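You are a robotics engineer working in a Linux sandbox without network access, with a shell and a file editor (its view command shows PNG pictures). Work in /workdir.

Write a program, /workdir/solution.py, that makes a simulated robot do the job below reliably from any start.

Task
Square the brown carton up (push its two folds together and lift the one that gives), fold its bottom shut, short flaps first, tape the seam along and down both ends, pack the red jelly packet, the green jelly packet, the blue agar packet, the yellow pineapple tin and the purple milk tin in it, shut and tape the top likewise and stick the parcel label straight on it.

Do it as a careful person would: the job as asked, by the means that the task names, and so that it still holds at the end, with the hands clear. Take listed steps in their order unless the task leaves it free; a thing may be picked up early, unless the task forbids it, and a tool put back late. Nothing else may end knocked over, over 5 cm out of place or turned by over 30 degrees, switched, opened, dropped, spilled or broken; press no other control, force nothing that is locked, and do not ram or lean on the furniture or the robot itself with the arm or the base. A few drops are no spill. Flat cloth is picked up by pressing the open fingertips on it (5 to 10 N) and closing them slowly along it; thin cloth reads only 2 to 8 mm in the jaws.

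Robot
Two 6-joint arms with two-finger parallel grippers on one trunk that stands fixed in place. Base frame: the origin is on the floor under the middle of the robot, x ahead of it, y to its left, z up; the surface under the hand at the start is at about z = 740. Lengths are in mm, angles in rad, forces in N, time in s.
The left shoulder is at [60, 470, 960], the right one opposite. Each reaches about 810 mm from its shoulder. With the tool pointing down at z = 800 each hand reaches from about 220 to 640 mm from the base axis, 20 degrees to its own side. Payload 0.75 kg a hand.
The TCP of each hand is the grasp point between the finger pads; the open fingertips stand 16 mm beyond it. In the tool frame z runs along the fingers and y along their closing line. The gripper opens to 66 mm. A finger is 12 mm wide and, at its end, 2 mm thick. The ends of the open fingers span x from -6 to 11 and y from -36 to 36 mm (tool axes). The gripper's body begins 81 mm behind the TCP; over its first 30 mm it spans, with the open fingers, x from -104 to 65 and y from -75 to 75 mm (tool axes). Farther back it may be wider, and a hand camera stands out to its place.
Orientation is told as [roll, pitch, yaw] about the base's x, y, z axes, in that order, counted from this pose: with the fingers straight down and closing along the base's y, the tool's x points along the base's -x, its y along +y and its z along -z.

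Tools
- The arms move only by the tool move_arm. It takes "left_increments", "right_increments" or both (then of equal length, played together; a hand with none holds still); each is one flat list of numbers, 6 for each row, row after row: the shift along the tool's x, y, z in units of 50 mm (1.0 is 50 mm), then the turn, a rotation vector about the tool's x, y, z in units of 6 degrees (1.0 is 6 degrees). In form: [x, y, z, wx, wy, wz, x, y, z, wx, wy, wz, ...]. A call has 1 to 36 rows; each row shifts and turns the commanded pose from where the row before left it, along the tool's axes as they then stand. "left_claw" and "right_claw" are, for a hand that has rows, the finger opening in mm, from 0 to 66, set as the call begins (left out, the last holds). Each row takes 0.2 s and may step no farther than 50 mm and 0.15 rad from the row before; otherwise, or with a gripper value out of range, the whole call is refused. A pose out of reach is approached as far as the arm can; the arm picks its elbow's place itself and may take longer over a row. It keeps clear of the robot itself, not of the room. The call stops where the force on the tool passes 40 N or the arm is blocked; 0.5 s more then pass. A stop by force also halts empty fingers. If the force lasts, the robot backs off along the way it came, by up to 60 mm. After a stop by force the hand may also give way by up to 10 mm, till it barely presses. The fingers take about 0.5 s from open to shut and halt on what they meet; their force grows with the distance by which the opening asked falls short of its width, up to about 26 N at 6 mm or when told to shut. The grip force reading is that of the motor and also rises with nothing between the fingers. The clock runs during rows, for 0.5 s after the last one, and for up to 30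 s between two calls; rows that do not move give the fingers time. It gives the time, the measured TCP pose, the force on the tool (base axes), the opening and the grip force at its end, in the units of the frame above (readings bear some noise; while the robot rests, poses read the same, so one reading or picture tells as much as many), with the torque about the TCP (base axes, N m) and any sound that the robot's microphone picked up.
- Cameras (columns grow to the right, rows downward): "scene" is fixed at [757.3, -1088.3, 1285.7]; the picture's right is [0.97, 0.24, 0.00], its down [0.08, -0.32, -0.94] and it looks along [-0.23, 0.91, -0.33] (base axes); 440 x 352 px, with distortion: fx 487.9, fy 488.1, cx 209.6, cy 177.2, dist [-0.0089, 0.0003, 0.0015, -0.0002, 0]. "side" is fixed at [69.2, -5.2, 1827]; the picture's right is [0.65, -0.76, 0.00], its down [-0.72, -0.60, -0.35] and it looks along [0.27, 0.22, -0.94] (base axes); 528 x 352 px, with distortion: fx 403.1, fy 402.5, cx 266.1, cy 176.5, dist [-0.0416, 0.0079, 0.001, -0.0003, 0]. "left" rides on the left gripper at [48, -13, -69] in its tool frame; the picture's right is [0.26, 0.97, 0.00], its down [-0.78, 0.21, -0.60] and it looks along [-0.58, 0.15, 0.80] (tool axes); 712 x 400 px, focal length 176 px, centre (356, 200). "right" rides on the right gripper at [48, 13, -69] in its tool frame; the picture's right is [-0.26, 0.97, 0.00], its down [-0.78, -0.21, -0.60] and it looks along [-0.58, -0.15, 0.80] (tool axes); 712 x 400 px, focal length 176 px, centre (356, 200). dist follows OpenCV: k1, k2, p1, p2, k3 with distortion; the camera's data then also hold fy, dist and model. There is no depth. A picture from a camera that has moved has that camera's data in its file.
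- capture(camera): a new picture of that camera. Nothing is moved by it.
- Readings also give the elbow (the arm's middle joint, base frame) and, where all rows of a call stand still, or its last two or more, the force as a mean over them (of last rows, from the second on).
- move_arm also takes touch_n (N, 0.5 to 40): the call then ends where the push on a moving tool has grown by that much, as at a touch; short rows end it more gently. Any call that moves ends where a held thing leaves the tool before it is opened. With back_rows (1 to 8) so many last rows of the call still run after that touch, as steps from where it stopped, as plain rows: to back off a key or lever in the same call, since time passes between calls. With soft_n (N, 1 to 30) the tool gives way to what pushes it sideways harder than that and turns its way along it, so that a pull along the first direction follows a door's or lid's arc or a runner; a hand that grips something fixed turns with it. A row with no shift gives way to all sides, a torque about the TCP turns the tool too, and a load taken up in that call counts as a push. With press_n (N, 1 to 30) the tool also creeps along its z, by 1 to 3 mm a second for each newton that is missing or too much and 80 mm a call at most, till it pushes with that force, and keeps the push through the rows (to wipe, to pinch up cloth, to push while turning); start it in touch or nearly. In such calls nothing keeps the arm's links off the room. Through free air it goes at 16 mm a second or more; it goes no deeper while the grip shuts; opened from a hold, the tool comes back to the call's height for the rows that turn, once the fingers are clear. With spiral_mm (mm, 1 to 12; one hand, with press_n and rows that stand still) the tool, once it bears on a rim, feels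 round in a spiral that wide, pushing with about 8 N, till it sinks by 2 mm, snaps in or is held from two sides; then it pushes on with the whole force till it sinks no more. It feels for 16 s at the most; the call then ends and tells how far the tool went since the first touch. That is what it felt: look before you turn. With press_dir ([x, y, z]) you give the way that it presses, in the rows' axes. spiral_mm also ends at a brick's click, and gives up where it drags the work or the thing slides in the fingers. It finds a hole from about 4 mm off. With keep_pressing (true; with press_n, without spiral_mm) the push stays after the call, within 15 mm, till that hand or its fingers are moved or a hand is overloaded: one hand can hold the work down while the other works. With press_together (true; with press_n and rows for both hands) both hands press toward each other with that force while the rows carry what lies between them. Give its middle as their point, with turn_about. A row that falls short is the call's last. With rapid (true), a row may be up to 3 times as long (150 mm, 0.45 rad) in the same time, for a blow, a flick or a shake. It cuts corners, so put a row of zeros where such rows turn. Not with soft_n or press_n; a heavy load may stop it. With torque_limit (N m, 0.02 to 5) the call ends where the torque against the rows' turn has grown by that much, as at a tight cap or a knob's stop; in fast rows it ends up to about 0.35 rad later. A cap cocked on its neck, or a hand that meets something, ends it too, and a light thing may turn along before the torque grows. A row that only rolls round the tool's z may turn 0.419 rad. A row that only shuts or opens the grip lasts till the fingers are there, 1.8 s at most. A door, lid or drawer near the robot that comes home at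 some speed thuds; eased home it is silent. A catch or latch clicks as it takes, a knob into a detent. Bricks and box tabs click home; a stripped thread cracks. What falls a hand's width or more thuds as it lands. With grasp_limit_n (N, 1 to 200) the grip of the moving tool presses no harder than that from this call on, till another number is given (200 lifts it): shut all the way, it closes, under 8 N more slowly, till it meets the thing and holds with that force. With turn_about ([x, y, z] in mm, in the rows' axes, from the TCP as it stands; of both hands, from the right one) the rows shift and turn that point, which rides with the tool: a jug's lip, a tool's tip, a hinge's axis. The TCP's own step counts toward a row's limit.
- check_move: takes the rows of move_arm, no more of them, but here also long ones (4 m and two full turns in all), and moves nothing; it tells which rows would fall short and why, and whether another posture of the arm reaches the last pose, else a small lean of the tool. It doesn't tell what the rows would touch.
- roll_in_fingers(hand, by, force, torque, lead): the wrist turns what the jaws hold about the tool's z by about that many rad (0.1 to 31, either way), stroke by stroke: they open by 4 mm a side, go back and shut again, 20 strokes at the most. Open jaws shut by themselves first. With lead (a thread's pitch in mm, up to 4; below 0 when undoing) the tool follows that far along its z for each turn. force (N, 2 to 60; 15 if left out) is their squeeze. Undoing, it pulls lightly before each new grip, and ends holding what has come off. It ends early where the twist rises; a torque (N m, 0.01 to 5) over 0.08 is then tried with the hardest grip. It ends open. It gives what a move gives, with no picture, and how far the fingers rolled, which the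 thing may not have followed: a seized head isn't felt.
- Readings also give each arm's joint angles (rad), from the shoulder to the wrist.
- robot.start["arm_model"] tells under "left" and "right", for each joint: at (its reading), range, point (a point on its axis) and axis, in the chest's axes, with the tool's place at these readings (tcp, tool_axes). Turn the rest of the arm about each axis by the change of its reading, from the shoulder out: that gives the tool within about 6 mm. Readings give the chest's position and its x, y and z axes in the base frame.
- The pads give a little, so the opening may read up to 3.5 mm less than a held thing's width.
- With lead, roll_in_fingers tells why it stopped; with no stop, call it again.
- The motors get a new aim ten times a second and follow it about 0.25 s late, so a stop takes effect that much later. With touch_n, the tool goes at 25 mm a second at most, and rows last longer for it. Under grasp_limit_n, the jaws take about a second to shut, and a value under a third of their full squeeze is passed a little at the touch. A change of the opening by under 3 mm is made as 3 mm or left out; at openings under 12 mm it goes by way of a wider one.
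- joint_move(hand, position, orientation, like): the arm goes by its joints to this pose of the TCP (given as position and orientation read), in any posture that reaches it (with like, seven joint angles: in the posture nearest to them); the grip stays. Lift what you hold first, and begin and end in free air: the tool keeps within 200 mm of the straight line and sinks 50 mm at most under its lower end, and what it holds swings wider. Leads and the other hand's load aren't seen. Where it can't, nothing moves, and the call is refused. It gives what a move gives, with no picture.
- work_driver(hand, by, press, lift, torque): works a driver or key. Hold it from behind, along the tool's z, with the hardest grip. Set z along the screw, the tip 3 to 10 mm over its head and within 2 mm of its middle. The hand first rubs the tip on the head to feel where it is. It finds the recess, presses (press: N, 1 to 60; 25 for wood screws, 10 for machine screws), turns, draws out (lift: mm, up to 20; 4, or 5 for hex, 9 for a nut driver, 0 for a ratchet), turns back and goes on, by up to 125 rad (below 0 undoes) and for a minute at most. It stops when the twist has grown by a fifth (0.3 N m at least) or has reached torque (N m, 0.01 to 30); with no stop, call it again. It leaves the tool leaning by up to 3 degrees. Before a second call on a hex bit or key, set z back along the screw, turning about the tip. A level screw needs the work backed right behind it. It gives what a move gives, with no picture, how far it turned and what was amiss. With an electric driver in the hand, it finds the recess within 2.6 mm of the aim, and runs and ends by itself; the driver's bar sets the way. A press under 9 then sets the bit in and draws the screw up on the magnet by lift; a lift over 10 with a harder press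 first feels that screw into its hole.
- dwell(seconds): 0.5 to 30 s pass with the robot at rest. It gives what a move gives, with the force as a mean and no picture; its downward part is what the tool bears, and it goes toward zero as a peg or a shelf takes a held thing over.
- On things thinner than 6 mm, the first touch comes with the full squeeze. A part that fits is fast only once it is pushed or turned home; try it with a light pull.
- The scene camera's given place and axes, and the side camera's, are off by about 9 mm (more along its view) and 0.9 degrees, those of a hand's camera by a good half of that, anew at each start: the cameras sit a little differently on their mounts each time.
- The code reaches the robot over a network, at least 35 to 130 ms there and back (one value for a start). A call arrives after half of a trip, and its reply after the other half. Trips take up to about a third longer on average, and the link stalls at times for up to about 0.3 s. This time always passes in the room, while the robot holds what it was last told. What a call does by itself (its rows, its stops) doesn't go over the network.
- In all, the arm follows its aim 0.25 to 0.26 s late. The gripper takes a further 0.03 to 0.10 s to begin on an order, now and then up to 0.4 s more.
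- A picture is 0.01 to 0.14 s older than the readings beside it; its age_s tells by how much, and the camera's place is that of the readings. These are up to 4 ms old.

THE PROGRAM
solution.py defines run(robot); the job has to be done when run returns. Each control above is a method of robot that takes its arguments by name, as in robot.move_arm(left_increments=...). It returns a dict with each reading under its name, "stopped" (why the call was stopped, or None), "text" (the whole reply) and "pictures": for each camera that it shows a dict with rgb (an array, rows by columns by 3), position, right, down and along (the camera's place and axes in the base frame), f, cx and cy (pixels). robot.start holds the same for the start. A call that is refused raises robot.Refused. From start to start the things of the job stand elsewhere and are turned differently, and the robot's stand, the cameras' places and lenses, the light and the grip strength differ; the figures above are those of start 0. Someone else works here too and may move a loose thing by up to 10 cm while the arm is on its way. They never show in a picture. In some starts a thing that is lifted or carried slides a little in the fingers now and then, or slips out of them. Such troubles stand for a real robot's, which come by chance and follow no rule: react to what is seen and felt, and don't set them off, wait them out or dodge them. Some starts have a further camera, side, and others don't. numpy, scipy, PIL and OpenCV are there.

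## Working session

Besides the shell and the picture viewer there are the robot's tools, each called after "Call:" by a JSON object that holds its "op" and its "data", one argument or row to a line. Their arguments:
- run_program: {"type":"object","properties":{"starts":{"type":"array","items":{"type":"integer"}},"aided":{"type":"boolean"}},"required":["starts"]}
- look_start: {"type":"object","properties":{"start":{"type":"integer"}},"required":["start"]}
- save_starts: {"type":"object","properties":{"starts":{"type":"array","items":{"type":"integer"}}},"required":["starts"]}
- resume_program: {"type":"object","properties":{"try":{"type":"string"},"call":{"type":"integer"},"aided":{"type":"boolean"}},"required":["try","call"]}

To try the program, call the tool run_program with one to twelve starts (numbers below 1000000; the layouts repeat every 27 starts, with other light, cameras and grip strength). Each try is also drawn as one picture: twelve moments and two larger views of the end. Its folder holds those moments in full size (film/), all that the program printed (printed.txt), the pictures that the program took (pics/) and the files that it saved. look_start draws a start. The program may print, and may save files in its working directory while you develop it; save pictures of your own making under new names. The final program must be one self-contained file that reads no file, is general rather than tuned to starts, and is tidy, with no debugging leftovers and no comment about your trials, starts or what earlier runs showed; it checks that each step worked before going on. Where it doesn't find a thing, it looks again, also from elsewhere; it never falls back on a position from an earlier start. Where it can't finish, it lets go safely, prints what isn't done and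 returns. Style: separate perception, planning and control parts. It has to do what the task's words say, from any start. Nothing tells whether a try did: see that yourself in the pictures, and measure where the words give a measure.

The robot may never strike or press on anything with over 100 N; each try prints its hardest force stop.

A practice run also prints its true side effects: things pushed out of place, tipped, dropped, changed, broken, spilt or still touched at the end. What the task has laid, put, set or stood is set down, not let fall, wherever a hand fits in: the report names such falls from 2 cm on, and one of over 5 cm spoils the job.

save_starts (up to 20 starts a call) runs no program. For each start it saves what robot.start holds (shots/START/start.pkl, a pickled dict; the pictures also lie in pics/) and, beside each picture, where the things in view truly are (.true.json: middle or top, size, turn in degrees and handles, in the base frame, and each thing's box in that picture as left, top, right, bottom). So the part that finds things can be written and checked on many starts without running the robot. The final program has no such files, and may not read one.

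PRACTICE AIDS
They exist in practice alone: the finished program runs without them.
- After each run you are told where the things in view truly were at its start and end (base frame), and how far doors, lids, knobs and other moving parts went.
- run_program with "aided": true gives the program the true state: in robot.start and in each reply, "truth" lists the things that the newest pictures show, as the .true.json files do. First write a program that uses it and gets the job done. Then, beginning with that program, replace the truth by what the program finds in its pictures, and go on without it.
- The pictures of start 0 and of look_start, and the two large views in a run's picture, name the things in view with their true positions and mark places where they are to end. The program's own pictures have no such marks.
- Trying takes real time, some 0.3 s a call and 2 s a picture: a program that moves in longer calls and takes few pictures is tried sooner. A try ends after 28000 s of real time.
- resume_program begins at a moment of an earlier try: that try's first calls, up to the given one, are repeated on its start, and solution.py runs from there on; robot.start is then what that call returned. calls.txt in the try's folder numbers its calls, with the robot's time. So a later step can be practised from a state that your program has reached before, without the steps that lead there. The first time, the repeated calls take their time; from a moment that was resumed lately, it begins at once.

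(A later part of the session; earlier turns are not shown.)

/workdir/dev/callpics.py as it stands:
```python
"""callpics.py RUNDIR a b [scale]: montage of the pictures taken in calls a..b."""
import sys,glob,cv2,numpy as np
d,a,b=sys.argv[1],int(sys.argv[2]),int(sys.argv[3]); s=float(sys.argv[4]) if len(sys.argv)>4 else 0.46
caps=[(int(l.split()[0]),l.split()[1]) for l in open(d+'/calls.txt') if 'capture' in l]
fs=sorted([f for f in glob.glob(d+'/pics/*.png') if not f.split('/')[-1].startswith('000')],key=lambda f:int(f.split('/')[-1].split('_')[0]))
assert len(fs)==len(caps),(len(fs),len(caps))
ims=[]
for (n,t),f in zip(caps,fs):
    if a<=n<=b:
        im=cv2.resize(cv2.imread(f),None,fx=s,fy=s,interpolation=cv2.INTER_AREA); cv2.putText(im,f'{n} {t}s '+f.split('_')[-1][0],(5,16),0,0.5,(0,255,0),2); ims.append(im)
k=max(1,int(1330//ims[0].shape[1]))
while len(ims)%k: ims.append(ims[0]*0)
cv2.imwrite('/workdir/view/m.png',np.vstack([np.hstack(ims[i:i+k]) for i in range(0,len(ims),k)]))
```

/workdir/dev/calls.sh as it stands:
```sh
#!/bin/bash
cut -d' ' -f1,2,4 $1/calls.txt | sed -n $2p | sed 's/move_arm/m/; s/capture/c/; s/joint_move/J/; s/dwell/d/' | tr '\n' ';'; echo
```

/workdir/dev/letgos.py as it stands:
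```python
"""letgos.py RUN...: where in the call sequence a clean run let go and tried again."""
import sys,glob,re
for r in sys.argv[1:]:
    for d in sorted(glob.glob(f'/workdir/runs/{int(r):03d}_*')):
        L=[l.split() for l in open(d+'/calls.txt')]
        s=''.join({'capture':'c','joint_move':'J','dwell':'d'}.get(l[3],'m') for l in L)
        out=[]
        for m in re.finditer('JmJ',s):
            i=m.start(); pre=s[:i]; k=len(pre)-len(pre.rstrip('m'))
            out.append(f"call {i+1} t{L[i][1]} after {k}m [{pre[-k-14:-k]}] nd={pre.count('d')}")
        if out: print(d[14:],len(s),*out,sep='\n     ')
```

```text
truly, parts that move: brown carton back bottom flap turns from 90 (shut) to 0 (open) degrees: 0 at the start, 0 to 90.6 on the way, 90 at the end; brown carton right bottom flap turns from 90 (shut) to 0 (open) degrees: -0 at the start, -1.7 to 172 on the way, 89.7 at the end; brown carton back wall turns from 90 (shut) to 0 (open) degrees: 178 at the start, 45 to 178 on the way, 92.6 at the end; brown carton right wall turns from 90 (shut) to 0 (open) degrees: 2 at the start, 2 to 135 on the way, 87.4 at the end; brown carton front bottom flap turns from 90 (shut) to 0 (open) degrees: 0 at the start, 0 to 90.6 on the way, 90 at the end; brown carton left bottom flap turns from 90 (shut) to 0 (open) degrees: 0 at the start, -2.9 to 172 on the way, 89.7 at the end; brown carton left wall turns from 90 (shut) to 0 (open) degrees: 2 at the start, 2 to 135 on the way, 87.4 at the end; brown carton left top flap turns from 90 (shut) to 0 (open) degrees: 0 at the start, -76.7 to 117.1 on the way, 90 at the end
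The box is packed, taped and labelled.

start 1092: the program ran to its end; ended at 870 s after 361 calls; force stops 0; side effects: none; picture: runs/186_start1092/film.png
truly, at the start (base frame, mm): brown carton middle [483.0, 33.0, 742.0], turned -91.0 degrees; red jelly packet middle [393.0, 280.0, 755.0], turned -98.0 degrees; brown carton inside top [443.0, 34.0, 818.0], turned -91.0 degrees; green jelly packet middle [465.0, 260.0, 755.0], turned -90.0 degrees; blue agar packet middle [460.0, 371.0, 752.0], turned -89.0 degrees; yellow pineapple tin middle [370.0, 400.0, 758.0], turned -107.0 degrees; purple milk tin middle [435.0, -427.0, 757.0], turned -86.0 degrees; parcel label middle [596.0, 315.0, 815.0], turned -115.0 degrees; brown carton back bottom flap middle [397.0, -116.0, 751.0], turned to 0.0 degrees (shut 90.0, open 0.0); brown carton right bottom flap middle [401.0, -146.0, 744.0], turned to -0.0 degrees (shut 90.0, open 0.0); brown carton front bottom flap middle [399.0, 34.0, 742.0], turned to 0.0 degrees (shut 90.0, open 0.0); brown carton back wall middle [481.0, -117.0, 751.0], turned to 178.0 degrees (shut 90.0, open 0.0); brown carton left bottom flap middle [403.0, 64.0, 748.0], turned to 0.0 degrees (shut 90.0, open 0.0); brown carton right wall middle [481.0, -147.0, 744.0], turned to 2.0 degrees (shut 90.0, open 0.0); brown carton left wall middle [483.0, 64.0, 748.0], turned to 2.0 degrees (shut 90.0, open 0.0); brown carton back top flap middle [565.0, -117.0, 751.0], turned to 0.0 degrees (shut 90.0, open 0.0)
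truly, at the end (base frame, mm): brown carton middle [467.0, 67.0, 787.0], turned -51.0 degrees; red jelly packet middle [476.0, -5.0, 762.0], turned -50.0 degrees; green jelly packet middle [421.0, -57.0, 762.0], turned -53.0 degrees; blue agar packet middle [349.0, 44.0, 759.0], turned -50.0 degrees; yellow pineapple tin middle [397.0, 93.0, 765.0], turned -79.0 degrees; purple milk tin middle [419.0, 33.0, 760.0], turned -76.0 degrees; parcel label middle [386.0, -2.0, 835.0], turned -141.0 degrees; red tape gun middle [493.0, -318.0, 769.0], turned 10.0 degrees; label feeder middle [620.0, 304.0, 777.0], turned -115.0 degrees; brown carton left top flap middle [368.0, 70.0, 829.0], turned to 90.0 degrees (shut 90.0, open 0.0); brown carton left wall middle [342.0, 99.0, 787.0], turned to 87.4 degrees (shut 90.0, open 0.0); brown carton front top flap middle [438.0, 43.0, 833.0], turned to 90.3 degrees (shut 90.0, open 0.0); brown carton right top flap middle [452.0, -38.0, 829.0], turned to 90.0 degrees (shut 90.0, open 0.0); brown carton right wall middle [478.0, -66.0, 787.0], turned to 87.4 degrees (shut 90.0, open 0.0); brown carton back top flap middle [382.0, -11.0, 833.0], turned to 90.3 degrees (shut 90.0, open 0.0); brown carton left bottom flap middle [368.0, 70.0, 745.0], turned to 89.7 degrees (shut 90.0, open 0.0)
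truly, parts that move: brown carton back bottom flap turns from 90 (shut) to 0 (open) degrees: 0 at the start, 0 to 90.5 on the way, 90 at the end; brown carton right bottom flap turns from 90 (shut) to 0 (open) degrees: -0 at the start, -0.3 to 172 on the way, 89.7 at the end; brown carton front bottom flap turns from 90 (shut) to 0 (open) degrees: 0 at the start, 0 to 90.6 on the way, 90.1 at the end; brown carton back wall turns from 90 (shut) to 0 (open) degrees: 178 at the start, 45 to 178 on the way, 92.6 at the end; brown carton left bottom flap turns from 90 (shut) to 0 (open) degrees: 0 at the start, -0.4 to 172 on the way, 89.7 at the end; brown carton right wall turns from 90 (shut) to 0 (open) degrees: 2 at the start, 2 to 135 on the way, 87.4 at the end; brown carton left wall turns from 90 (shut) to 0 (open) degrees: 2 at the start, 2 to 135 on the way, 87.4 at the end; brown carton back top flap turns from 90 (shut) to 0 (open) degrees: 0 at the start, -82.4 to 90.3 on the way, 90.3 at the end
The box is packed, taped and labelled.

start 1093: the program ran to its end; ended at 900 s after 362 calls; force stops 0; side effects: none; picture: runs/186_start1093/film.png
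truly, at the start (base frame, mm): red jelly packet middle [330.0, 400.0, 755.0], turned -103.0 degrees; brown carton inside top [401.0, 155.0, 818.0], turned -117.0 degrees; green jelly packet middle [414.0, 395.0, 755.0], turned -94.0 degrees; blue agar packet middle [437.0, 513.0, 752.0], turned -77.0 degrees; yellow pineapple tin middle [344.0, 551.0, 758.0], turned -109.0 degrees; purple milk tin middle [359.0, -288.0, 757.0], turned -69.0 degrees; parcel label middle [538.0, 421.0, 815.0], turned -88.0 degrees; brown carton back bottom flap middle [294.0, 41.0, 751.0], turned to 0.0 degrees (shut 90.0, open 0.0); brown carton right bottom flap middle [284.0, 12.0, 744.0], turned to -0.0 degrees (shut 90.0, open 0.0); brown carton back wall middle [369.0, 3.0, 751.0], turned to 178.0 degrees (shut 90.0, open 0.0); brown carton right wall middle [355.0, -24.0, 744.0], turned to 2.0 degrees (shut 90.0, open 0.0); brown carton back top flap middle [444.0, -35.0, 751.0], turned to 0.0 degrees (shut 90.0, open 0.0); brown carton right top flap middle [427.0, -60.0, 744.0], turned to -0.0 degrees (shut 90.0, open 0.0); brown carton front bottom flap middle [361.0, 174.0, 742.0], turned to 0.0 degrees (shut 90.0, open 0.0); brown carton left bottom flap middle [378.0, 200.0, 748.0], turned to 0.0 degrees (shut 90.0, open 0.0); brown carton left wall middle [450.0, 164.0, 748.0], turned to 2.0 degrees (shut 90.0, open 0.0)
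truly, at the end (base frame, mm): red jelly packet middle [461.0, 2.0, 762.0], turned -51.0 degrees; green jelly packet middle [404.0, -48.0, 762.0], turned -54.0 degrees; blue agar packet middle [330.0, 55.0, 759.0], turned -50.0 degrees; yellow pineapple tin middle [383.0, 103.0, 765.0], turned -82.0 degrees; purple milk tin middle [406.0, 40.0, 760.0], turned -101.0 degrees; parcel label middle [373.0, 8.0, 835.0], turned -140.0 degrees; label feeder middle [564.0, 421.0, 777.0], turned -88.0 degrees; red tape gun middle [440.0, -184.0, 769.0], turned 7.0 degrees; brown carton left top flap middle [353.0, 77.0, 829.0], turned to 90.0 degrees (shut 90.0, open 0.0); brown carton left wall middle [328.0, 106.0, 787.0], turned to 87.4 degrees (shut 90.0, open 0.0); brown carton front top flap middle [423.0, 50.0, 833.0], turned to 90.3 degrees (shut 90.0, open 0.0); brown carton right top flap middle [438.0, -31.0, 829.0], turned to 90.0 degrees (shut 90.0, open 0.0); brown carton right wall middle [463.0, -59.0, 787.0], turned to 87.4 degrees (shut 90.0, open 0.0); brown carton back top flap middle [368.0, -4.0, 833.0], turned to 90.3 degrees (shut 90.0, open 0.0); brown carton left bottom flap middle [353.0, 77.0, 745.0], turned to 89.7 degrees (shut 90.0, open 0.0)
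truly, parts that move: brown carton back bottom flap turns from 90 (shut) to 0 (open) degrees: 0 at the start, -1.5 to 90.6 on the way, 90 at the end; brown carton right bottom flap turns from 90 (shut) to 0 (open) degrees: -0 at the start, -2.4 to 172 on the way, 89.7 at the end; brown carton back wall turns from 90 (shut) to 0 (open) degrees: 178 at the start, 45 to 178 on the way, 92.6 at the end; brown carton right wall turns from 90 (shut) to 0 (open) degrees: 2 at the start, 2 to 135 on the way, 87.4 at the end; brown carton back top flap turns from 90 (shut) to 0 (open) degrees: 0 at the start, -80 to 90.3 on the way, 90.3 at the end; brown carton right top flap turns from 90 (shut) to 0 (open) degrees: -0 at the start, -79.9 to 113.8 on the way, 90 at the end; brown carton front bottom flap turns from 90 (shut) to 0 (open) degrees: 0 at the start, -1.4 to 90.5 on the way, 90 at the end; brown carton left bottom flap turns from 90 (shut) to 0 (open) degrees: 0 at the start, -1.5 to 172 on the way, 89.7 at the end
The box is packed, taped and labelled.

start 1094: the program ran to its end; ended at 935 s after 391 calls; force stops 0; side effects: none; picture: runs/186_start1094/film.png
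truly, at the start (base frame, mm): red jelly packet middle [356.0, 375.0, 755.0], turned -89.0 degrees; brown carton inside top [464.0, 137.0, 818.0], turned -97.0 degrees; green jelly packet middle [439.0, 334.0, 755.0], turned -95.0 degrees; blue agar packet middle [464.0, 471.0, 752.0], turned -95.0 degrees; yellow pineapple tin middle [394.0, 461.0, 758.0], turned -103.0 degrees; purple milk tin middle [453.0, -332.0, 757.0], turned -107.0 degrees; parcel label middle [626.0, 399.0, 815.0], turned -99.0 degrees; brown carton back bottom flap middle [403.0, -7.0, 751.0], turned to 0.0 degrees (shut 90.0, open 0.0); brown carton right bottom flap middle [403.0, -38.0, 744.0], turned to -0.0 degrees (shut 90.0, open 0.0); brown carton front bottom flap middle [420.0, 142.0, 742.0], turned to 0.0 degrees (shut 90.0, open 0.0); brown carton back wall middle [486.0, -17.0, 751.0], turned to 178.0 degrees (shut 90.0, open 0.0); brown carton right wall middle [483.0, -47.0, 744.0], turned to 2.0 degrees (shut 90.0, open 0.0); brown carton left bottom flap middle [427.0, 171.0, 748.0], turned to 0.0 degrees (shut 90.0, open 0.0); brown carton left wall middle [507.0, 162.0, 748.0], turned to 2.0 degrees (shut 90.0, open 0.0); brown carton back top flap middle [569.0, -26.0, 751.0], turned to 0.0 degrees (shut 90.0, open 0.0); red tape gun middle [510.0, -215.0, 769.0], turned 10.0 degrees
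truly, at the end (base frame, mm): red jelly packet middle [464.0, 3.0, 762.0], turned -53.0 degrees; brown carton inside top [395.0, 28.0, 748.0], turned -52.0 degrees; green jelly packet middle [406.0, -44.0, 762.0], turned -53.0 degrees; blue agar packet middle [332.0, 59.0, 759.0], turned -49.0 degrees; yellow pineapple tin middle [385.0, 104.0, 765.0], turned -78.0 degrees; purple milk tin middle [411.0, 45.0, 760.0], turned -92.0 degrees; parcel label middle [373.0, 10.0, 835.0], turned -142.0 degrees; red tape gun middle [495.0, -217.0, 769.0], turned 10.0 degrees; label feeder middle [652.0, 395.0, 777.0], turned -99.0 degrees; brown carton left top flap middle [355.0, 80.0, 829.0], turned to 90.0 degrees (shut 90.0, open 0.0); brown carton left wall middle [330.0, 109.0, 787.0], turned to 87.4 degrees (shut 90.0, open 0.0); brown carton front top flap middle [425.0, 52.0, 833.0], turned to 90.3 degrees (shut 90.0, open 0.0); brown carton right top flap middle [438.0, -30.0, 829.0], turned to 90.0 degrees (shut 90.0, open 0.0); brown carton right wall middle [463.0, -59.0, 787.0], turned to 87.4 degrees (shut 90.0, open 0.0); brown carton left bottom flap middle [355.0, 80.0, 745.0], turned to 89.7 degrees (shut 90.0, open 0.0); brown carton back top flap middle [368.0, -1.0, 833.0], turned to 90.3 degrees (shut 90.0, open 0.0)
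truly, parts that move: brown carton back bottom flap turns from 90 (shut) to 0 (open) degrees: 0 at the start, -1.5 to 90.5 on the way, 90 at the end; brown carton right bottom flap turns from 90 (shut) to 0 (open) degrees: -0 at the start, -2.5 to 172 on the way, 89.7 at the end; brown carton front bottom flap turns from 90 (shut) to 0 (open) degrees: 0 at the start, -1.1 to 90.5 on the way, 90 at the end; brown carton back wall turns from 90 (shut) to 0 (open) degrees: 178 at the start, 45 to 178 on the way, 92.6 at the end; brown carton right wall turns from 90 (shut) to 0 (open) degrees: 2 at the start, 2 to 135 on the way, 87.4 at the end; brown carton left bottom flap turns from 90 (shut) to 0 (open) degrees: 0 at the start, -1.3 to 172 on the way, 89.7 at the end; brown carton left wall turns from 90 (shut) to 0 (open) degrees: 2 at the start, 2 to 135 on the way, 87.4 at the end; brown carton back top flap turns from 90 (shut) to 0 (open) degrees: 0 at the start, -80.4 to 90.3 on the way, 90.3 at the end
The box is packed, taped and labelled.

start 1095: the program ran to its end; ended at 910 s after 364 calls; force stops 0; side effects: none; picture: runs/186_start1095/film.png
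truly, at the start (base frame, mm): brown carton middle [445.0, 183.0, 742.0], turned -124.0 degrees; red jelly packet middle [324.0, 436.0, 755.0], turned -102.0 degrees; brown carton inside top [412.0, 205.0, 818.0], turned -124.0 degrees; green jelly packet middle [408.0, 388.0, 755.0], turned -86.0 degrees; blue agar packet middle [427.0, 555.0, 752.0], turned -81.0 degrees; yellow pineapple tin middle [338.0, 532.0, 758.0], turned -67.0 degrees; purple milk tin middle [359.0, -303.0, 757.0], turned -93.0 degrees; parcel label middle [524.0, 481.0, 815.0], turned -108.0 degrees; brown carton back bottom flap middle [291.0, 106.0, 751.0], turned to 0.0 degrees (shut 90.0, open 0.0); brown carton right bottom flap middle [278.0, 79.0, 744.0], turned to -0.0 degrees (shut 90.0, open 0.0); brown carton back wall middle [361.0, 59.0, 751.0], turned to 178.0 degrees (shut 90.0, open 0.0); brown carton back top flap middle [430.0, 12.0, 751.0], turned to 0.0 degrees (shut 90.0, open 0.0); label feeder middle [549.0, 473.0, 777.0], turned -108.0 degrees; brown carton front bottom flap middle [376.0, 230.0, 742.0], turned to 0.0 degrees (shut 90.0, open 0.0); brown carton left bottom flap middle [396.0, 253.0, 748.0], turned to 0.0 degrees (shut 90.0, open 0.0); brown carton left wall middle [462.0, 208.0, 748.0], turned to 2.0 degrees (shut 90.0, open 0.0)
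truly, at the end (base frame, mm): brown carton middle [455.0, 78.0, 787.0], turned -52.0 degrees; red jelly packet middle [459.0, 5.0, 762.0], turned -54.0 degrees; green jelly packet middle [400.0, -41.0, 762.0], turned -54.0 degrees; blue agar packet middle [331.0, 60.0, 759.0], turned -51.0 degrees; yellow pineapple tin middle [382.0, 107.0, 765.0], turned -47.0 degrees; purple milk tin middle [402.0, 46.0, 762.0], turned -82.0 degrees; parcel label middle [372.0, 7.0, 835.0], turned -142.0 degrees; label feeder middle [549.0, 473.0, 777.0], turned -108.0 degrees; red tape gun middle [433.0, -182.0, 769.0], turned 9.0 degrees; brown carton left top flap middle [355.0, 84.0, 829.0], turned to 90.0 degrees (shut 90.0, open 0.0); brown carton left wall middle [330.0, 113.0, 787.0], turned to 87.4 degrees (shut 90.0, open 0.0); brown carton front top flap middle [425.0, 55.0, 833.0], turned to 90.3 degrees (shut 90.0, open 0.0); brown carton right top flap middle [437.0, -27.0, 829.0], turned to 90.0 degrees (shut 90.0, open 0.0); brown carton right wall middle [462.0, -56.0, 787.0], turned to 87.4 degrees (shut 90.0, open 0.0); brown carton left bottom flap middle [355.0, 84.0, 745.0], turned to 89.7 degrees (shut 90.0, open 0.0); brown carton back top flap middle [368.0, 2.0, 833.0], turned to 90.3 degrees (shut 90.0, open 0.0)
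truly, parts that move: brown carton back bottom flap turns from 90 (shut) to 0 (open) degrees: 0 at the start, -1.5 to 90.6 on the way, 90 at the end; brown carton right bottom flap turns from 90 (shut) to 0 (open) degrees: -0 at the start, -1.5 to 172 on the way, 89.8 at the end; brown carton back wall turns from 90 (shut) to 0 (open) degrees: 178 at the start, 45 to 178 on the way, 92.6 at the end; brown carton back top flap turns from 90 (shut) to 0 (open) degrees: 0 at the start, -79.2 to 90.3 on the way, 90.3 at the end; brown carton front bottom flap turns from 90 (shut) to 0 (open) degrees: 0 at the start, -1.4 to 90.6 on the way, 90.1 at the end; brown carton left bottom flap turns from 90 (shut) to 0 (open) degrees: 0 at the start, -1.2 to 172 on the way, 89.7 at the end; brown carton left wall turns from 90 (shut) to 0 (open) degrees: 2 at the start, 2 to 135 on the way, 87.4 at the end; brown carton left top flap turns from 90 (shut) to 0 (open) degrees: 0 at the start, -71 to 113.2 on the way, 90 at the end
The box is packed, taped and labelled.

start 1096: the program ran to its end; ended at 866 s after 361 calls; force stops 0; side effects: none; picture: runs/186_start1096/film.png
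truly, at the start (base frame, mm): brown carton middle [457.0, 63.0, 742.0], turned -92.0 degrees; red jelly packet middle [325.0, 286.0, 755.0], turned -85.0 degrees; brown carton inside top [418.0, 64.0, 818.0], turned -92.0 degrees; green jelly packet middle [406.0, 284.0, 755.0], turned -99.0 degrees; blue agar packet middle [422.0, 434.0, 752.0], turned -120.0 degrees; yellow pineapple tin middle [304.0, 443.0, 758.0], turned -90.0 degrees; purple milk tin middle [347.0, -398.0, 757.0], turned -109.0 degrees; parcel label middle [538.0, 374.0, 815.0], turned -75.0 degrees; brown carton back bottom flap middle [369.0, -85.0, 751.0], turned to 0.0 degrees (shut 90.0, open 0.0); brown carton front bottom flap middle [373.0, 65.0, 742.0], turned to 0.0 degrees (shut 90.0, open 0.0); brown carton left bottom flap middle [378.0, 95.0, 748.0], turned to 0.0 degrees (shut 90.0, open 0.0); brown carton back wall middle [452.0, -87.0, 751.0], turned to 178.0 degrees (shut 90.0, open 0.0); label feeder middle [563.0, 381.0, 777.0], turned -75.0 degrees; brown carton left wall middle [458.0, 93.0, 748.0], turned to 2.0 degrees (shut 90.0, open 0.0); brown carton back top flap middle [536.0, -90.0, 751.0], turned to 0.0 degrees (shut 90.0, open 0.0); brown carton front top flap middle [541.0, 60.0, 742.0], turned to 0.0 degrees (shut 90.0, open 0.0)
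truly, at the end (base frame, mm): red jelly packet middle [457.0, 4.0, 762.0], turned -52.0 degrees; green jelly packet middle [400.0, -41.0, 762.0], turned -54.0 degrees; blue agar packet middle [327.0, 56.0, 759.0], turned -51.0 degrees; yellow pineapple tin middle [380.0, 105.0, 765.0], turned -64.0 degrees; purple milk tin middle [404.0, 45.0, 760.0], turned -119.0 degrees; parcel label middle [371.0, 10.0, 835.0], turned -141.0 degrees; red tape gun middle [449.0, -265.0, 769.0], turned 9.0 degrees; label feeder middle [563.0, 381.0, 777.0], turned -75.0 degrees; brown carton left top flap middle [350.0, 81.0, 829.0], turned to 90.0 degrees (shut 90.0, open 0.0); brown carton left wall middle [324.0, 110.0, 787.0], turned to 87.5 degrees (shut 90.0, open 0.0); brown carton front top flap middle [419.0, 53.0, 833.0], turned to 90.3 degrees (shut 90.0, open 0.0); brown carton right top flap middle [433.0, -28.0, 829.0], turned to 90.0 degrees (shut 90.0, open 0.0); brown carton right wall middle [458.0, -57.0, 787.0], turned to 87.5 degrees (shut 90.0, open 0.0); brown carton left bottom flap middle [350.0, 81.0, 745.0], turned to 89.7 degrees (shut 90.0, open 0.0); brown carton back top flap middle [363.0, 0.0, 833.0], turned to 90.3 degrees (shut 90.0, open 0.0)
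truly, parts that move: brown carton back bottom flap turns from 90 (shut) to 0 (open) degrees: 0 at the start, 0 to 90.5 on the way, 90 at the end; brown carton front bottom flap turns from 90 (shut) to 0 (open) degrees: 0 at the start, 0 to 90.5 on the way, 90.1 at the end; brown carton left bottom flap turns from 90 (shut) to 0 (open) degrees: 0 at the start, -1.1 to 172 on the way, 89.7 at the end; brown carton back wall turns from 90 (shut) to 0 (open) degrees: 178 at the start, 45 to 178 on the way, 92.5 at the end; brown carton left wall turns from 90 (shut) to 0 (open) degrees: 2 at the start, 2 to 135 on the way, 87.5 at the end; brown carton back top flap turns from 90 (shut) to 0 (open) degrees: 0 at the start, -79.7 to 90.3 on the way, 90.3 at the end; brown carton front top flap turns from 90 (shut) to 0 (open) degrees: 0 at the start, -73.1 to 90.5 on the way, 90.3 at the end; brown carton left top flap turns from 90 (shut) to 0 (open) degrees: 0 at the start, -72.8 to 117.3 on the way, 90 at the end
The box is packed, taped and labelled.

start 1097: the program ran to its end; ended at 897 s after 369 calls; force stops 0; side effects: none; picture: runs/186_start1097/film.png
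truly, at the start (base frame, mm): brown carton middle [448.0, 168.0, 742.0], turned -100.0 degrees; red jelly packet middle [298.0, 417.0, 755.0], turned -104.0 degrees; brown carton inside top [409.0, 175.0, 818.0], turned -100.0 degrees; green jelly packet middle [393.0, 399.0, 755.0], turned -89.0 degrees; blue agar packet middle [416.0, 523.0, 752.0], turned -105.0 degrees; yellow pineapple tin middle [336.0, 528.0, 758.0], turned -67.0 degrees; purple milk tin middle [347.0, -293.0, 757.0], turned -88.0 degrees; parcel label middle [531.0, 457.0, 815.0], turned -76.0 degrees; brown carton back bottom flap middle [341.0, 35.0, 751.0], turned to 0.0 degrees (shut 90.0, open 0.0); brown carton back wall middle [423.0, 21.0, 751.0], turned to 178.0 degrees (shut 90.0, open 0.0); brown carton front bottom flap middle [366.0, 182.0, 742.0], turned to 0.0 degrees (shut 90.0, open 0.0); brown carton left bottom flap middle [375.0, 212.0, 748.0], turned to 0.0 degrees (shut 90.0, open 0.0); brown carton back top flap middle [506.0, 7.0, 751.0], turned to 0.0 degrees (shut 90.0, open 0.0); brown carton left wall middle [453.0, 198.0, 748.0], turned to 2.0 degrees (shut 90.0, open 0.0); red tape gun middle [460.0, -165.0, 769.0], turned 10.0 degrees; brown carton front top flap middle [531.0, 154.0, 742.0], turned to 0.0 degrees (shut 90.0, open 0.0)
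truly, at the end (base frame, mm): brown carton middle [462.0, 48.0, 787.0], turned -51.0 degrees; red jelly packet middle [470.0, -24.0, 762.0], turned -52.0 degrees; green jelly packet middle [412.0, -70.0, 762.0], turned -53.0 degrees; blue agar packet middle [337.0, 29.0, 759.0], turned -50.0 degrees; yellow pineapple tin middle [389.0, 75.0, 765.0], turned -41.0 degrees; purple milk tin middle [419.0, 18.0, 760.0], turned -97.0 degrees; parcel label middle [385.0, -21.0, 835.0], turned -140.0 degrees; label feeder middle [556.0, 463.0, 777.0], turned -76.0 degrees; red tape gun middle [449.0, -182.0, 769.0], turned 10.0 degrees; brown carton right top flap middle [447.0, -57.0, 829.0], turned to 90.0 degrees (shut 90.0, open 0.0); brown carton left top flap middle [363.0, 51.0, 829.0], turned to 90.0 degrees (shut 90.0, open 0.0); brown carton right wall middle [472.0, -86.0, 787.0], turned to 87.4 degrees (shut 90.0, open 0.0); brown carton left wall middle [338.0, 80.0, 787.0], turned to 87.4 degrees (shut 90.0, open 0.0); brown carton back top flap middle [377.0, -30.0, 833.0], turned to 90.3 degrees (shut 90.0, open 0.0); brown carton front top flap middle [433.0, 24.0, 833.0], turned to 90.3 degrees (shut 90.0, open 0.0); brown carton back wall middle [347.0, -54.0, 787.0], turned to 92.6 degrees (shut 90.0, open 0.0)
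truly, parts that move: brown carton back bottom flap turns from 90 (shut) to 0 (open) degrees: 0 at the start, 0 to 90.5 on the way, 90 at the end; brown carton back wall turns from 90 (shut) to 0 (open) degrees: 178 at the start, 45 to 178 on the way, 92.6 at the end; brown carton front bottom flap turns from 90 (shut) to 0 (open) degrees: 0 at the start, 0 to 90.5 on the way, 90.1 at the end; brown carton left bottom flap turns from 90 (shut) to 0 (open) degrees: 0 at the start, -1 to 172 on the way, 89.7 at the end; brown carton back top flap turns from 90 (shut) to 0 (open) degrees: 0 at the start, -81.8 to 90.3 on the way, 90.3 at the end; brown carton left wall turns from 90 (shut) to 0 (open) degrees: 2 at the start, 2 to 135 on the way, 87.4 at the end; brown carton front top flap turns from 90 (shut) to 0 (open) degrees: 0 at the start, -69 to 90.5 on the way, 90.3 at the end; brown carton left top flap turns from 90 (shut) to 0 (open) degrees: 0 at the start, -71 to 115.1 on the way, 90 at the end
The box is packed, taped and labelled.
```

```bash
cd /workdir && python3 dev/letgos.py 186; dev/calls.sh runs/186_start1087 218,297; python3 dev/callpics.py runs/186_start1087 222 262
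```

```text
186_start1086
     447
     call 118 t254.8 after 6m [mmccmmmdmmccmc] nd=1
     call 257 t591.2 after 5m [mmmmmcmmmmmcmc] nd=1
186_start1087
     297
     call 234 t539.5 after 6m [mmmmmcmmmmmcmc] nd=1
     call 295 t594.7 after 2m [ccmccmccmccmcc] nd=1
186_start1089
     391
     call 248 t571.0 after 5m [mmmmmcmmmmmcmc] nd=1
186_start1094
     391
     call 234 t552.2 after 5m [mmmmmcmmmmmcmc] nd=1
218 510.2 m;219 510.3 c;220 514.6 m;221 516.4 m;222 517.6 m;223 520.0 m;224 522.1 m;225 522.2 c;226 525.1 m;227 525.2 c;228 526.6 m;229 529.6 m;230 532.4 m;231 534.7 m;232 536.1 m;233 537.7 m;234 539.5 J;235 542.0 m;236 543.6 J;237 546.4 m;238 546.5 c;239 549.1 m;240 549.2 c;241 549.3 c;242 551.1 m;243 551.2 c;244 551.3 c;245 553.1 m;246 553.2 c;247 553.3 c;248 555.9 m;249 556.0 c;250 556.1 c;251 557.9 m;252 558.0 c;253 558.1 c;254 559.9 m;255 559.9 c;256 560.0 c;257 563.5 m;258 563.6 c;259 563.7 c;260 565.5 m;261 565.5 c;262 565.6 c;263 567.5 m;264 567.5 c;265 567.6 c;266 570.2 m;267 570.3 c;268 570.4 c;269 572.2 m;270 572.3 c;271 572.4 c;272 574.2 m;273 574.2 c;274 574.3 c;275 577.9 m;276 578.0 c;277 578.0 c;278 579.9 m;279 579.9 c;280 580.0 c;281 581.8 m;282 581.9 c;283 582.0 c;284 584.6 m;285 584.7 c;286 584.8 c;287 586.6 m;288 586.6 c;289 586.8 c;290 588.6 m;291 588.6 c;292 588.7 c;293 591.6 m;294 593.2 m;295 594.7 J;296 596.3 m;297 597.7 J;
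```

View /workdir/view/m.png

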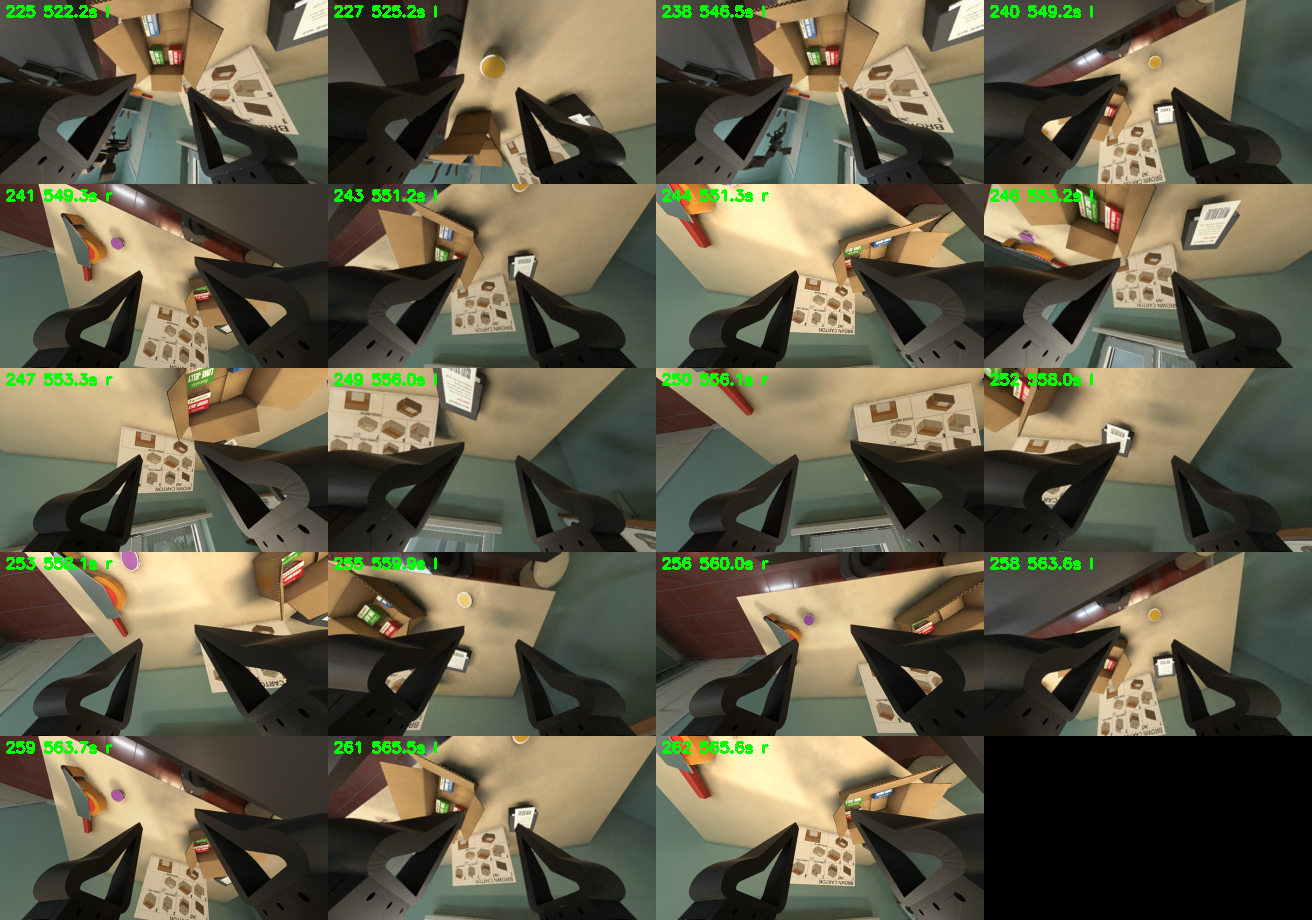

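```bash
cd /workdir && grep -n "^def \|^class \|^# ----" prog/1_see.py | tr '\n' ';' | sed 's/(.[^;]*;/;/g'; echo; cat dev/lib.py | head -70
```

```text
6:# ---- Cameras -------------------------------------------------------------------------;16:class Calibration:;28:class View:;96:# ---- Colours: a = log;98:def ramp;102:def brownness;108:def hue;117:def whiteness;143:def measure_tint;158:# ---- Shapes: a model is a list of ;160:class Prism:;204:def block;209:def drum;214:def standing;218:def depth_of;232:def carton;266:def gun;270:def lying_gun;276:class Lie:;293:class Hold:;318:class Good:;368:# ---- Fitting a model's outline to pictures ---------------------------------------------;371:class Outline:;383:def outline_of;406:def find_edges;430:def pixel_gradient;438:class Fit:;453:def fit;494:def solve_robustly;513:# ---- Finding things --------------------------------------------------------------------;518:def on_table;522:def plan_of;537:def footprint;549:def likely_spots;573:def best_fit;581:class Sought:;597:def sought_gun;601:def sought_good;605:def sought_label;612:def mind_stripe;623:def find_good;628:def find_fallen_good;643:def find_gun;656:def likeliest_roll;674:def find_fallen_gun;687:def coloured_at;694:def find_hold;700:def calibrate;716:def find_lying;724:def find_box;739:# ---- Telling whether a step has worked -------------------------------------------------;741:def shows_in_box;749:def has_slid;755:def stands_out;767:def shows_tape;774:def seam_is_taped;782:def ends_are_taped;
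import sys,glob,json,pickle,time
for f in sorted(glob.glob('/workdir/prog/[0-9]_*.py')): exec(compile(open(f).read(),f,'exec'))
np.set_printoptions(precision=2,suppress=True,linewidth=220)
sys.path.insert(0,'/workdir/tools')
from mont import mont
def rdir(r,s='*'): return sorted(glob.glob(f'/workdir/runs/{r:03d}_start{s}'))[0]
def records(d):
    f=open(d+'/views.pkl','rb'); out=[]
    while True:
        try: out.append(pickle.load(f))
        except EOFError: break
    for cam in ('left','right','scene','side'):
        rs=[r for r in out if r['cam']==cam]; fs=sorted(glob.glob(f'{d}/pics/*_{cam}.png'),key=lambda f:int(f.split('/')[-1].split('_')[0]))
        for r,f in zip(rs[::-1],fs[::-1]): r['file']=f
    return out
def rgb(r): return cv2.imread(r['file'])[:,:,::-1].copy()
def mkview(r,cal):
    h=r['cam']; v=View(h,read_joints(r['reply'],h),r['reply'][h+'_finger_gap'],dict(r['pic'],rgb=rgb(r)),cal); v.rec=r; return v
def alltruth(recs):
    T={}
    for r in recs[::-1]: T.update(r['seen'])
    return T
def draw(view,model,kind=None,k=2,reach=3,crop=None):
    im=cv2.resize(view.rgb[:,:,::-1].astype(np.uint8),None,fx=k,fy=k,interpolation=cv2.INTER_CUBIC)
    o=outline_of(view,model)
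    cl=find_edges(view,o,kind,reach) if kind and len(o.part) else None
    for i,u in enumerate(o.pixels):
        c=(255,0,0) if cl is None or cl[2][i] else (0,255,0) if cl[1][i]>0 and abs(cl[0][i])<1.5 else (0,0,255)
        cv2.circle(im,tuple(np.rint((u+.5)*k*16-8).astype(int).tolist()),14,c,-1,cv2.LINE_AA,4)
    return im[:250*k] if crop is None else im[crop[1]*k:crop[3]*k,crop[0]*k:crop[2]*k]
SETS=[(74,7)]+[(75,s) for s in (42,56,64,72,48,79)]
def calof(d):
    cal=Calibration(); cal.__dict__.update(pickle.load(open(d+'/after_survey.pkl','rb'))['cal']); return cal
def jobof(d,stage): return pickle.load(open(f'{d}/after_{stage}.pkl','rb'))['job']
def clean_view(d,name,cal,ref):
    """A view from a clean run's picture; ref is a harness record of the same camera (for the mount)."""
    j=json.load(open(f'{d}/pics/{name}.json')); h=name.split('_')[1]; rv=mkview(ref,cal)
    A=Rotation.from_matrix(np.column_stack([j['right'],j['down'],j['along']])).as_matrix(); R=A@rv.mount_R.T
    q=inverse(h,np.array(j['position'])-R@rv.mount_p,R)
    return View(h,q,66,dict(j,rgb=cv2.imread(f'{d}/pics/{name}.png')[:,:,::-1].copy()),cal)
```

```bash
cd /workdir && sed -n 96,157p prog/1_see.py; sed -n 316,367p prog/1_see.py; sed -n 513,642p prog/1_see.py
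```

```text
# ---- Colours: a = log(red / green) and b = log(green / blue), both less the table's ----

def ramp(value, zero, one):
    return np.clip((value - zero) / (one - zero), 0, 1)


def brownness(a, b, light, most):
    along, off = (0.135 * a + 0.2 * b) / 0.0582, np.abs(0.2 * a - 0.135 * b) / 0.241
    return (ramp(along, 0.15, 0.8) * ramp(along, most + 0.5, most) * ramp(light, 0.1, 0.16)
            * ramp(off - 0.05 * along, 0.08, 0.04))


def hue(direction, width, weak, strong):
    """A colour that lies within width degrees of a direction in the plane of a and b."""
    def likeness(a, b, light):
        along, off = a * cos(direction) + b * sin(direction), b * cos(direction) - a * sin(direction)
        return (ramp(along, weak, strong) * ramp(np.abs(off) - along * np.tan(width * DEG), 0.08, 0.02)
                * ramp(light, 0.05, 0.1))
    return likeness


def whiteness(a, b, light):
    """Cool and bright, and not much duller than its like close by, as a sheen on the feeder is."""
    white = ramp(light, 0.38, 0.6) * ramp(a + b, -0.06, -0.14) * ramp(np.hypot(a, b), 0.4, 0.3)
    brightest = cv2.dilate(cv2.blur(light * white, (5, 5)), np.ones((31, 31), np.uint8))
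    return white * ramp(light / (brightest + 0.01), 0.55, 0.75)


PRINTED = ('red', 'green', 'blue', 'label')
COLOURS = {
    'gun': hue(-6, 14, 0.15, 0.45),
    'hub': lambda a, b, light: ramp(a - b, 0.1, 0.26),
    'red': hue(-14, 14, 0.15, 0.5),
    'green': hue(142, 22, 0.1, 0.35),
    'blue': hue(240, 16, 0.25, 0.45),
    'yellow': hue(79, 10, 0.2, 0.5),
    'purple': hue(-62, 20, 0.15, 0.35),
    'label': whiteness,
    'metal': lambda a, b, light: ramp(a + b, -0.05, -0.13) * ramp(np.hypot(a, b), 0.5, 0.4) * ramp(light, 0.3, 0.45),
    'pale': lambda a, b, light: np.log(light + 0.05) - 3 * np.hypot(a + 0.08, b + 0.08),
    'card': lambda a, b, light: brownness(a, b, light, 1.7),
    'taped card': lambda a, b, light: brownness(a, b, light, 6.0),
    'tape': lambda a, b, light: (brownness(a, b, light, 6.0) - brownness(a, b, light, 2.2)) * ramp(light, 0.3, 0.5),
    'robot': lambda a, b, light: ramp(light, 0.45, 0.35) * ramp(a + b, 0.2, 0.05),
}


def measure_tint(views):
    """The table's colour and brightness as these views of one camera show it."""
    points = np.array([(x, y, TABLE) for x in range(320, 680, 12) for y in range(-500, 500, 12)], float)
    found = []
    for view in views:
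        pixels = view.project(points)
        column, row = pixels[view.shows(pixels)].astype(int).T
        found.append(np.column_stack([tone[row, column] for tone in view.tones()]))
    found = np.concatenate(found)
    found = found[found[:, 2] > 0.6 * np.percentile(found[:, 2], 70)]
    warmth = found[:, 0] + found[:, 1]
    table = found[np.abs(warmth - np.percentile(warmth, 35)) < 0.1]
    return np.median(table[:, :2], axis=0), float(np.median(table[:, 2]))



@dataclass(frozen=True)
class Good:
    """A thing to be packed, with its size as it lies; a tin has the radius of its lid's coloured middle."""
    name: str
    length: float
    width: float
    height: float
    lid: float = 0.0
    lie: int = RIGHT_WAY_UP

    @property
    def kind(self):
        return self.name.split()[0]

    @property
    def round(self):
        return self.lid > 0 and self.lie != ON_SIDE

    @property
    def striped(self):
        return not self.lid and self.lie in (RIGHT_WAY_UP, ON_SIDE)

    @property
    def colour(self):
        return 'metal' if self.lid and self.lie == UPSIDE_DOWN else self.kind

    def lies(self):
        """The ways in which it can come to rest."""
        return [self, replace(self, lie=UPSIDE_DOWN), replace(self, width=self.height, height=self.width, lie=ON_SIDE),
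                replace(self, length=self.height, height=self.length, lie=ON_END)][:3 if self.lid else 4]

    def shapes(self):
        x, y, z = self.length / 2, self.width / 2, self.height
        if self.round:
            return [drum(self.lid if self.lie == RIGHT_WAY_UP else x, (z - 0.5, z))]
        if self.lid:
            return [drum(x, (-0.4 * y, y - 1)).moved(about(X, 90), Z * x)]
        if not self.striped:
            return [block((-x, x), (-y, y), (0, z), 3)]
        return [block((-x, x), (-0.42 * y, y), (z - 0.5, z), 3), block((-x, 0.5 - x), (-y, y), (0, z), 3),
                block((x - 0.5, x), (-y, y), (0, z), 3),
                block((1 - x, x - 1), (1 - y, y - 1), (0, z - 1), coloured=False)]


GOODS = (Good('red jelly packet', 75, 50, 30), Good('green jelly packet', 75, 50, 30),
         Good('blue agar packet', 70, 42, 24), Good('yellow pineapple tin', 52, 52, 36, lid=22.7),
         Good('purple milk tin', 48, 48, 34, lid=21.5))
LABEL_LENGTH, LABEL_WIDTH, FEEDER = 114.0, 76.0, 75.0
LABEL = [block((-LABEL_LENGTH / 2, LABEL_LENGTH / 2), (-LABEL_WIDTH / 2, LABEL_WIDTH / 2), (-0.2, 0), 4)]


# ---- Finding things --------------------------------------------------------------------

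CELL, SEARCH_RADIUS = 2.0, 160.0


def on_table(x, y):
    return (x > TABLE_EDGE - 10) & (np.abs(y) < 700)


def plan_of(views, kind, height, near=None):
    """The colour on a level plane, from -0.5 to 0.5, and 0 where no view shows it."""
    reach = SEARCH_RADIUS + 180
    xs, ys = ((200, 760), (-760, 760)) if near is None else ((c - reach, c + reach) for c in (near.x, near.y))
    x, y = np.meshgrid(np.arange(*xs, CELL), np.arange(*ys, CELL))
    points = np.stack([x, y, np.full_like(x, TABLE + height)], -1)
    total, weights = np.zeros((2, *x.shape))
    for view in views:
        value, shown = view.colour_at(kind, points)
        weight = shown * max(view.p[2] - TABLE - height, 1) ** 1.5 / np.linalg.norm(points - view.p, axis=-1) ** 2.5
        total += (value - 0.5) * weight
        weights += weight
    return points, (total / np.maximum(weights, 1e-12)).astype(np.float32)


def footprint(model):
    """A model at the origin, seen from above, as a pattern: plus inside, minus around it."""
    coloured = [piece for piece in model if piece[0].coloured]
    size = max(np.linalg.norm((shape.points @ R.T + p)[:, :2], axis=1).max() for shape, R, p in coloured)
    steps = CELL * np.arange(-(size // CELL) - 8, size // CELL + 9)
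    x, y = np.meshgrid(steps, steps)
    rays = np.c_[x.ravel(), y.ravel(), np.full(x.size, -1e5)]
    inside = (depth_of(coloured, Z * (TABLE + 1e5), rays) < np.inf).reshape(x.shape).astype(np.uint8)
    around = cv2.dilate(inside, cv2.getStructuringElement(cv2.MORPH_ELLIPSE, (15, 15))) - inside
    return (inside / inside.sum() - around / around.sum()).astype(np.float32)


def likely_spots(views, build, kind, height, near=None, yaws=range(-180, 180, 10), avoid=None):
    """Where the model's footprint fits the colour best: up to three spots, the likeliest first."""
    points, plan = plan_of(views, kind, height, near)
    pattern = footprint(build(Spot(0, 0, 0)))
    middle = (len(pattern) // 2,) * 2
    scores = np.array([cv2.filter2D(plan, -1, cv2.warpAffine(pattern, cv2.getRotationMatrix2D(middle, -yaw, 1),
                                                             pattern.shape), borderType=cv2.BORDER_CONSTANT)
                       for yaw in yaws])
    best = scores.max(0) * on_table(points[..., 0], points[..., 1])

    def within(spot, radius):
        return np.hypot(points[..., 0] - spot.x, points[..., 1] - spot.y) < radius
    if near:
        best[~within(near, SEARCH_RADIUS)] = 0
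    if avoid:
        best[within(avoid, 170)] = 0
    spots, least = [], max(0.15, 0.6 * best.max())
    while len(spots) < 3 and best.max() > least:
        cell = np.unravel_index(best.argmax(), best.shape)
        spots.append(Spot(*points[cell][:2], yaws[scores[:, cell[0], cell[1]].argmax()]))
        best[within(spots[-1], 30)] = 0
    return spots


def best_fit(views, build, guesses, spread, kind, reaches=(12, 8, 5, 3, 3), least=0.6):
    """The best of the fits that begin at these guesses, or None where none is convincing."""
    fits = [fit(views, build, guess, spread, kind, reaches) for guess in guesses]
    fits = [f for f in fits if f.match >= least and f.count >= 20 and f.spread[:2].max() < 4]
    return max(fits, key=lambda f: f.merit, default=None)


@dataclass(frozen=True)
class Sought:
    """A thing on the table: its model at a spot, its colour and the height of its top."""
    build: Callable
    kind: str
    height: float
    yaws: range = range(-90, 90, 6)

    def guess(self, views, near=None, avoid=None):
        return likely_spots(views, self.build, self.kind, self.height, near, self.yaws, avoid)

    def find(self, views, near):
        found = best_fit(views, lambda v: self.build(Spot(*v)), map(astuple, self.guess(views, near)),
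                         (10, 10, 10), self.kind, (7, 5, 3, 3))
        return found and found.spot


def sought_gun(flipped):
    return Sought(lambda spot: lying_gun(spot, flipped), 'gun', GUN_AXIS + 15)


def sought_good(good):
    return Sought(partial(standing, good.shapes()), good.colour, good.height, range(-180, 0, 180 if good.round else 10))


def sought_label(height=FEEDER, yaws=range(-48, 49, 6)):
    return Sought(lambda spot: standing(LABEL, spot, height), 'label', height, yaws)


SOUGHT_CARTON = Sought(lambda spot: carton(spot, None, 2.0), 'card', 8, range(-180, 0, 6))


def mind_stripe(views, good, spot):
    """A packet's colour leaves out a pale stripe, which may run along either side."""
    def paleness(s):
        stripe = np.array([s.at(u, v * good.width, good.height) for u in range(-28, 29, 4) for v in (-0.42, -0.3)])
        return sum(np.median(view.colour_at('pale', stripe)[0]) for view in views)
    build, turned = sought_good(good).build, spot.shifted(v=0.29 * good.width, yaw=180)
    if good.striped and paleness(turned) > paleness(spot):
        spot = fit(views, lambda v: build(Spot(*v)), astuple(turned), (5, 5, 5), good.colour, (4, 3, 3)).spot
    return replace(spot, yaw=wrap(spot.yaw, -90, 180))


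def find_good(views, good, near):
    spot = sought_good(good).find(views, near)
    return spot and mind_stripe(views, good, spot)


def find_fallen_good(views, good, avoid):
    """The good as it lies and its spot, however it has tumbled; bare metal counts only where no colour shows."""
    options = [(0.0, None, None)]
    for lying in good.lies():
        sought = sought_good(lying)
        guesses = [astuple(spot.shifted(yaw=yaw)) for spot in sought.guess(views, avoid=avoid)
                   for yaw in range(0, 1 if lying.round else 360, 90)]
        found = best_fit(views, lambda v: sought.build(Spot(*v)), guesses, (15, 15, 25), lying.colour,
                         least=0.62 if lying.round else 0.28)
        if found and on_table(*found.values[:2]):
            merit = 0.1 if lying.colour == 'metal' else found.merit
            options.append((merit, lying, mind_stripe(views, lying, found.spot)))
    return max(options, key=lambda option: option[0])[1:]
```

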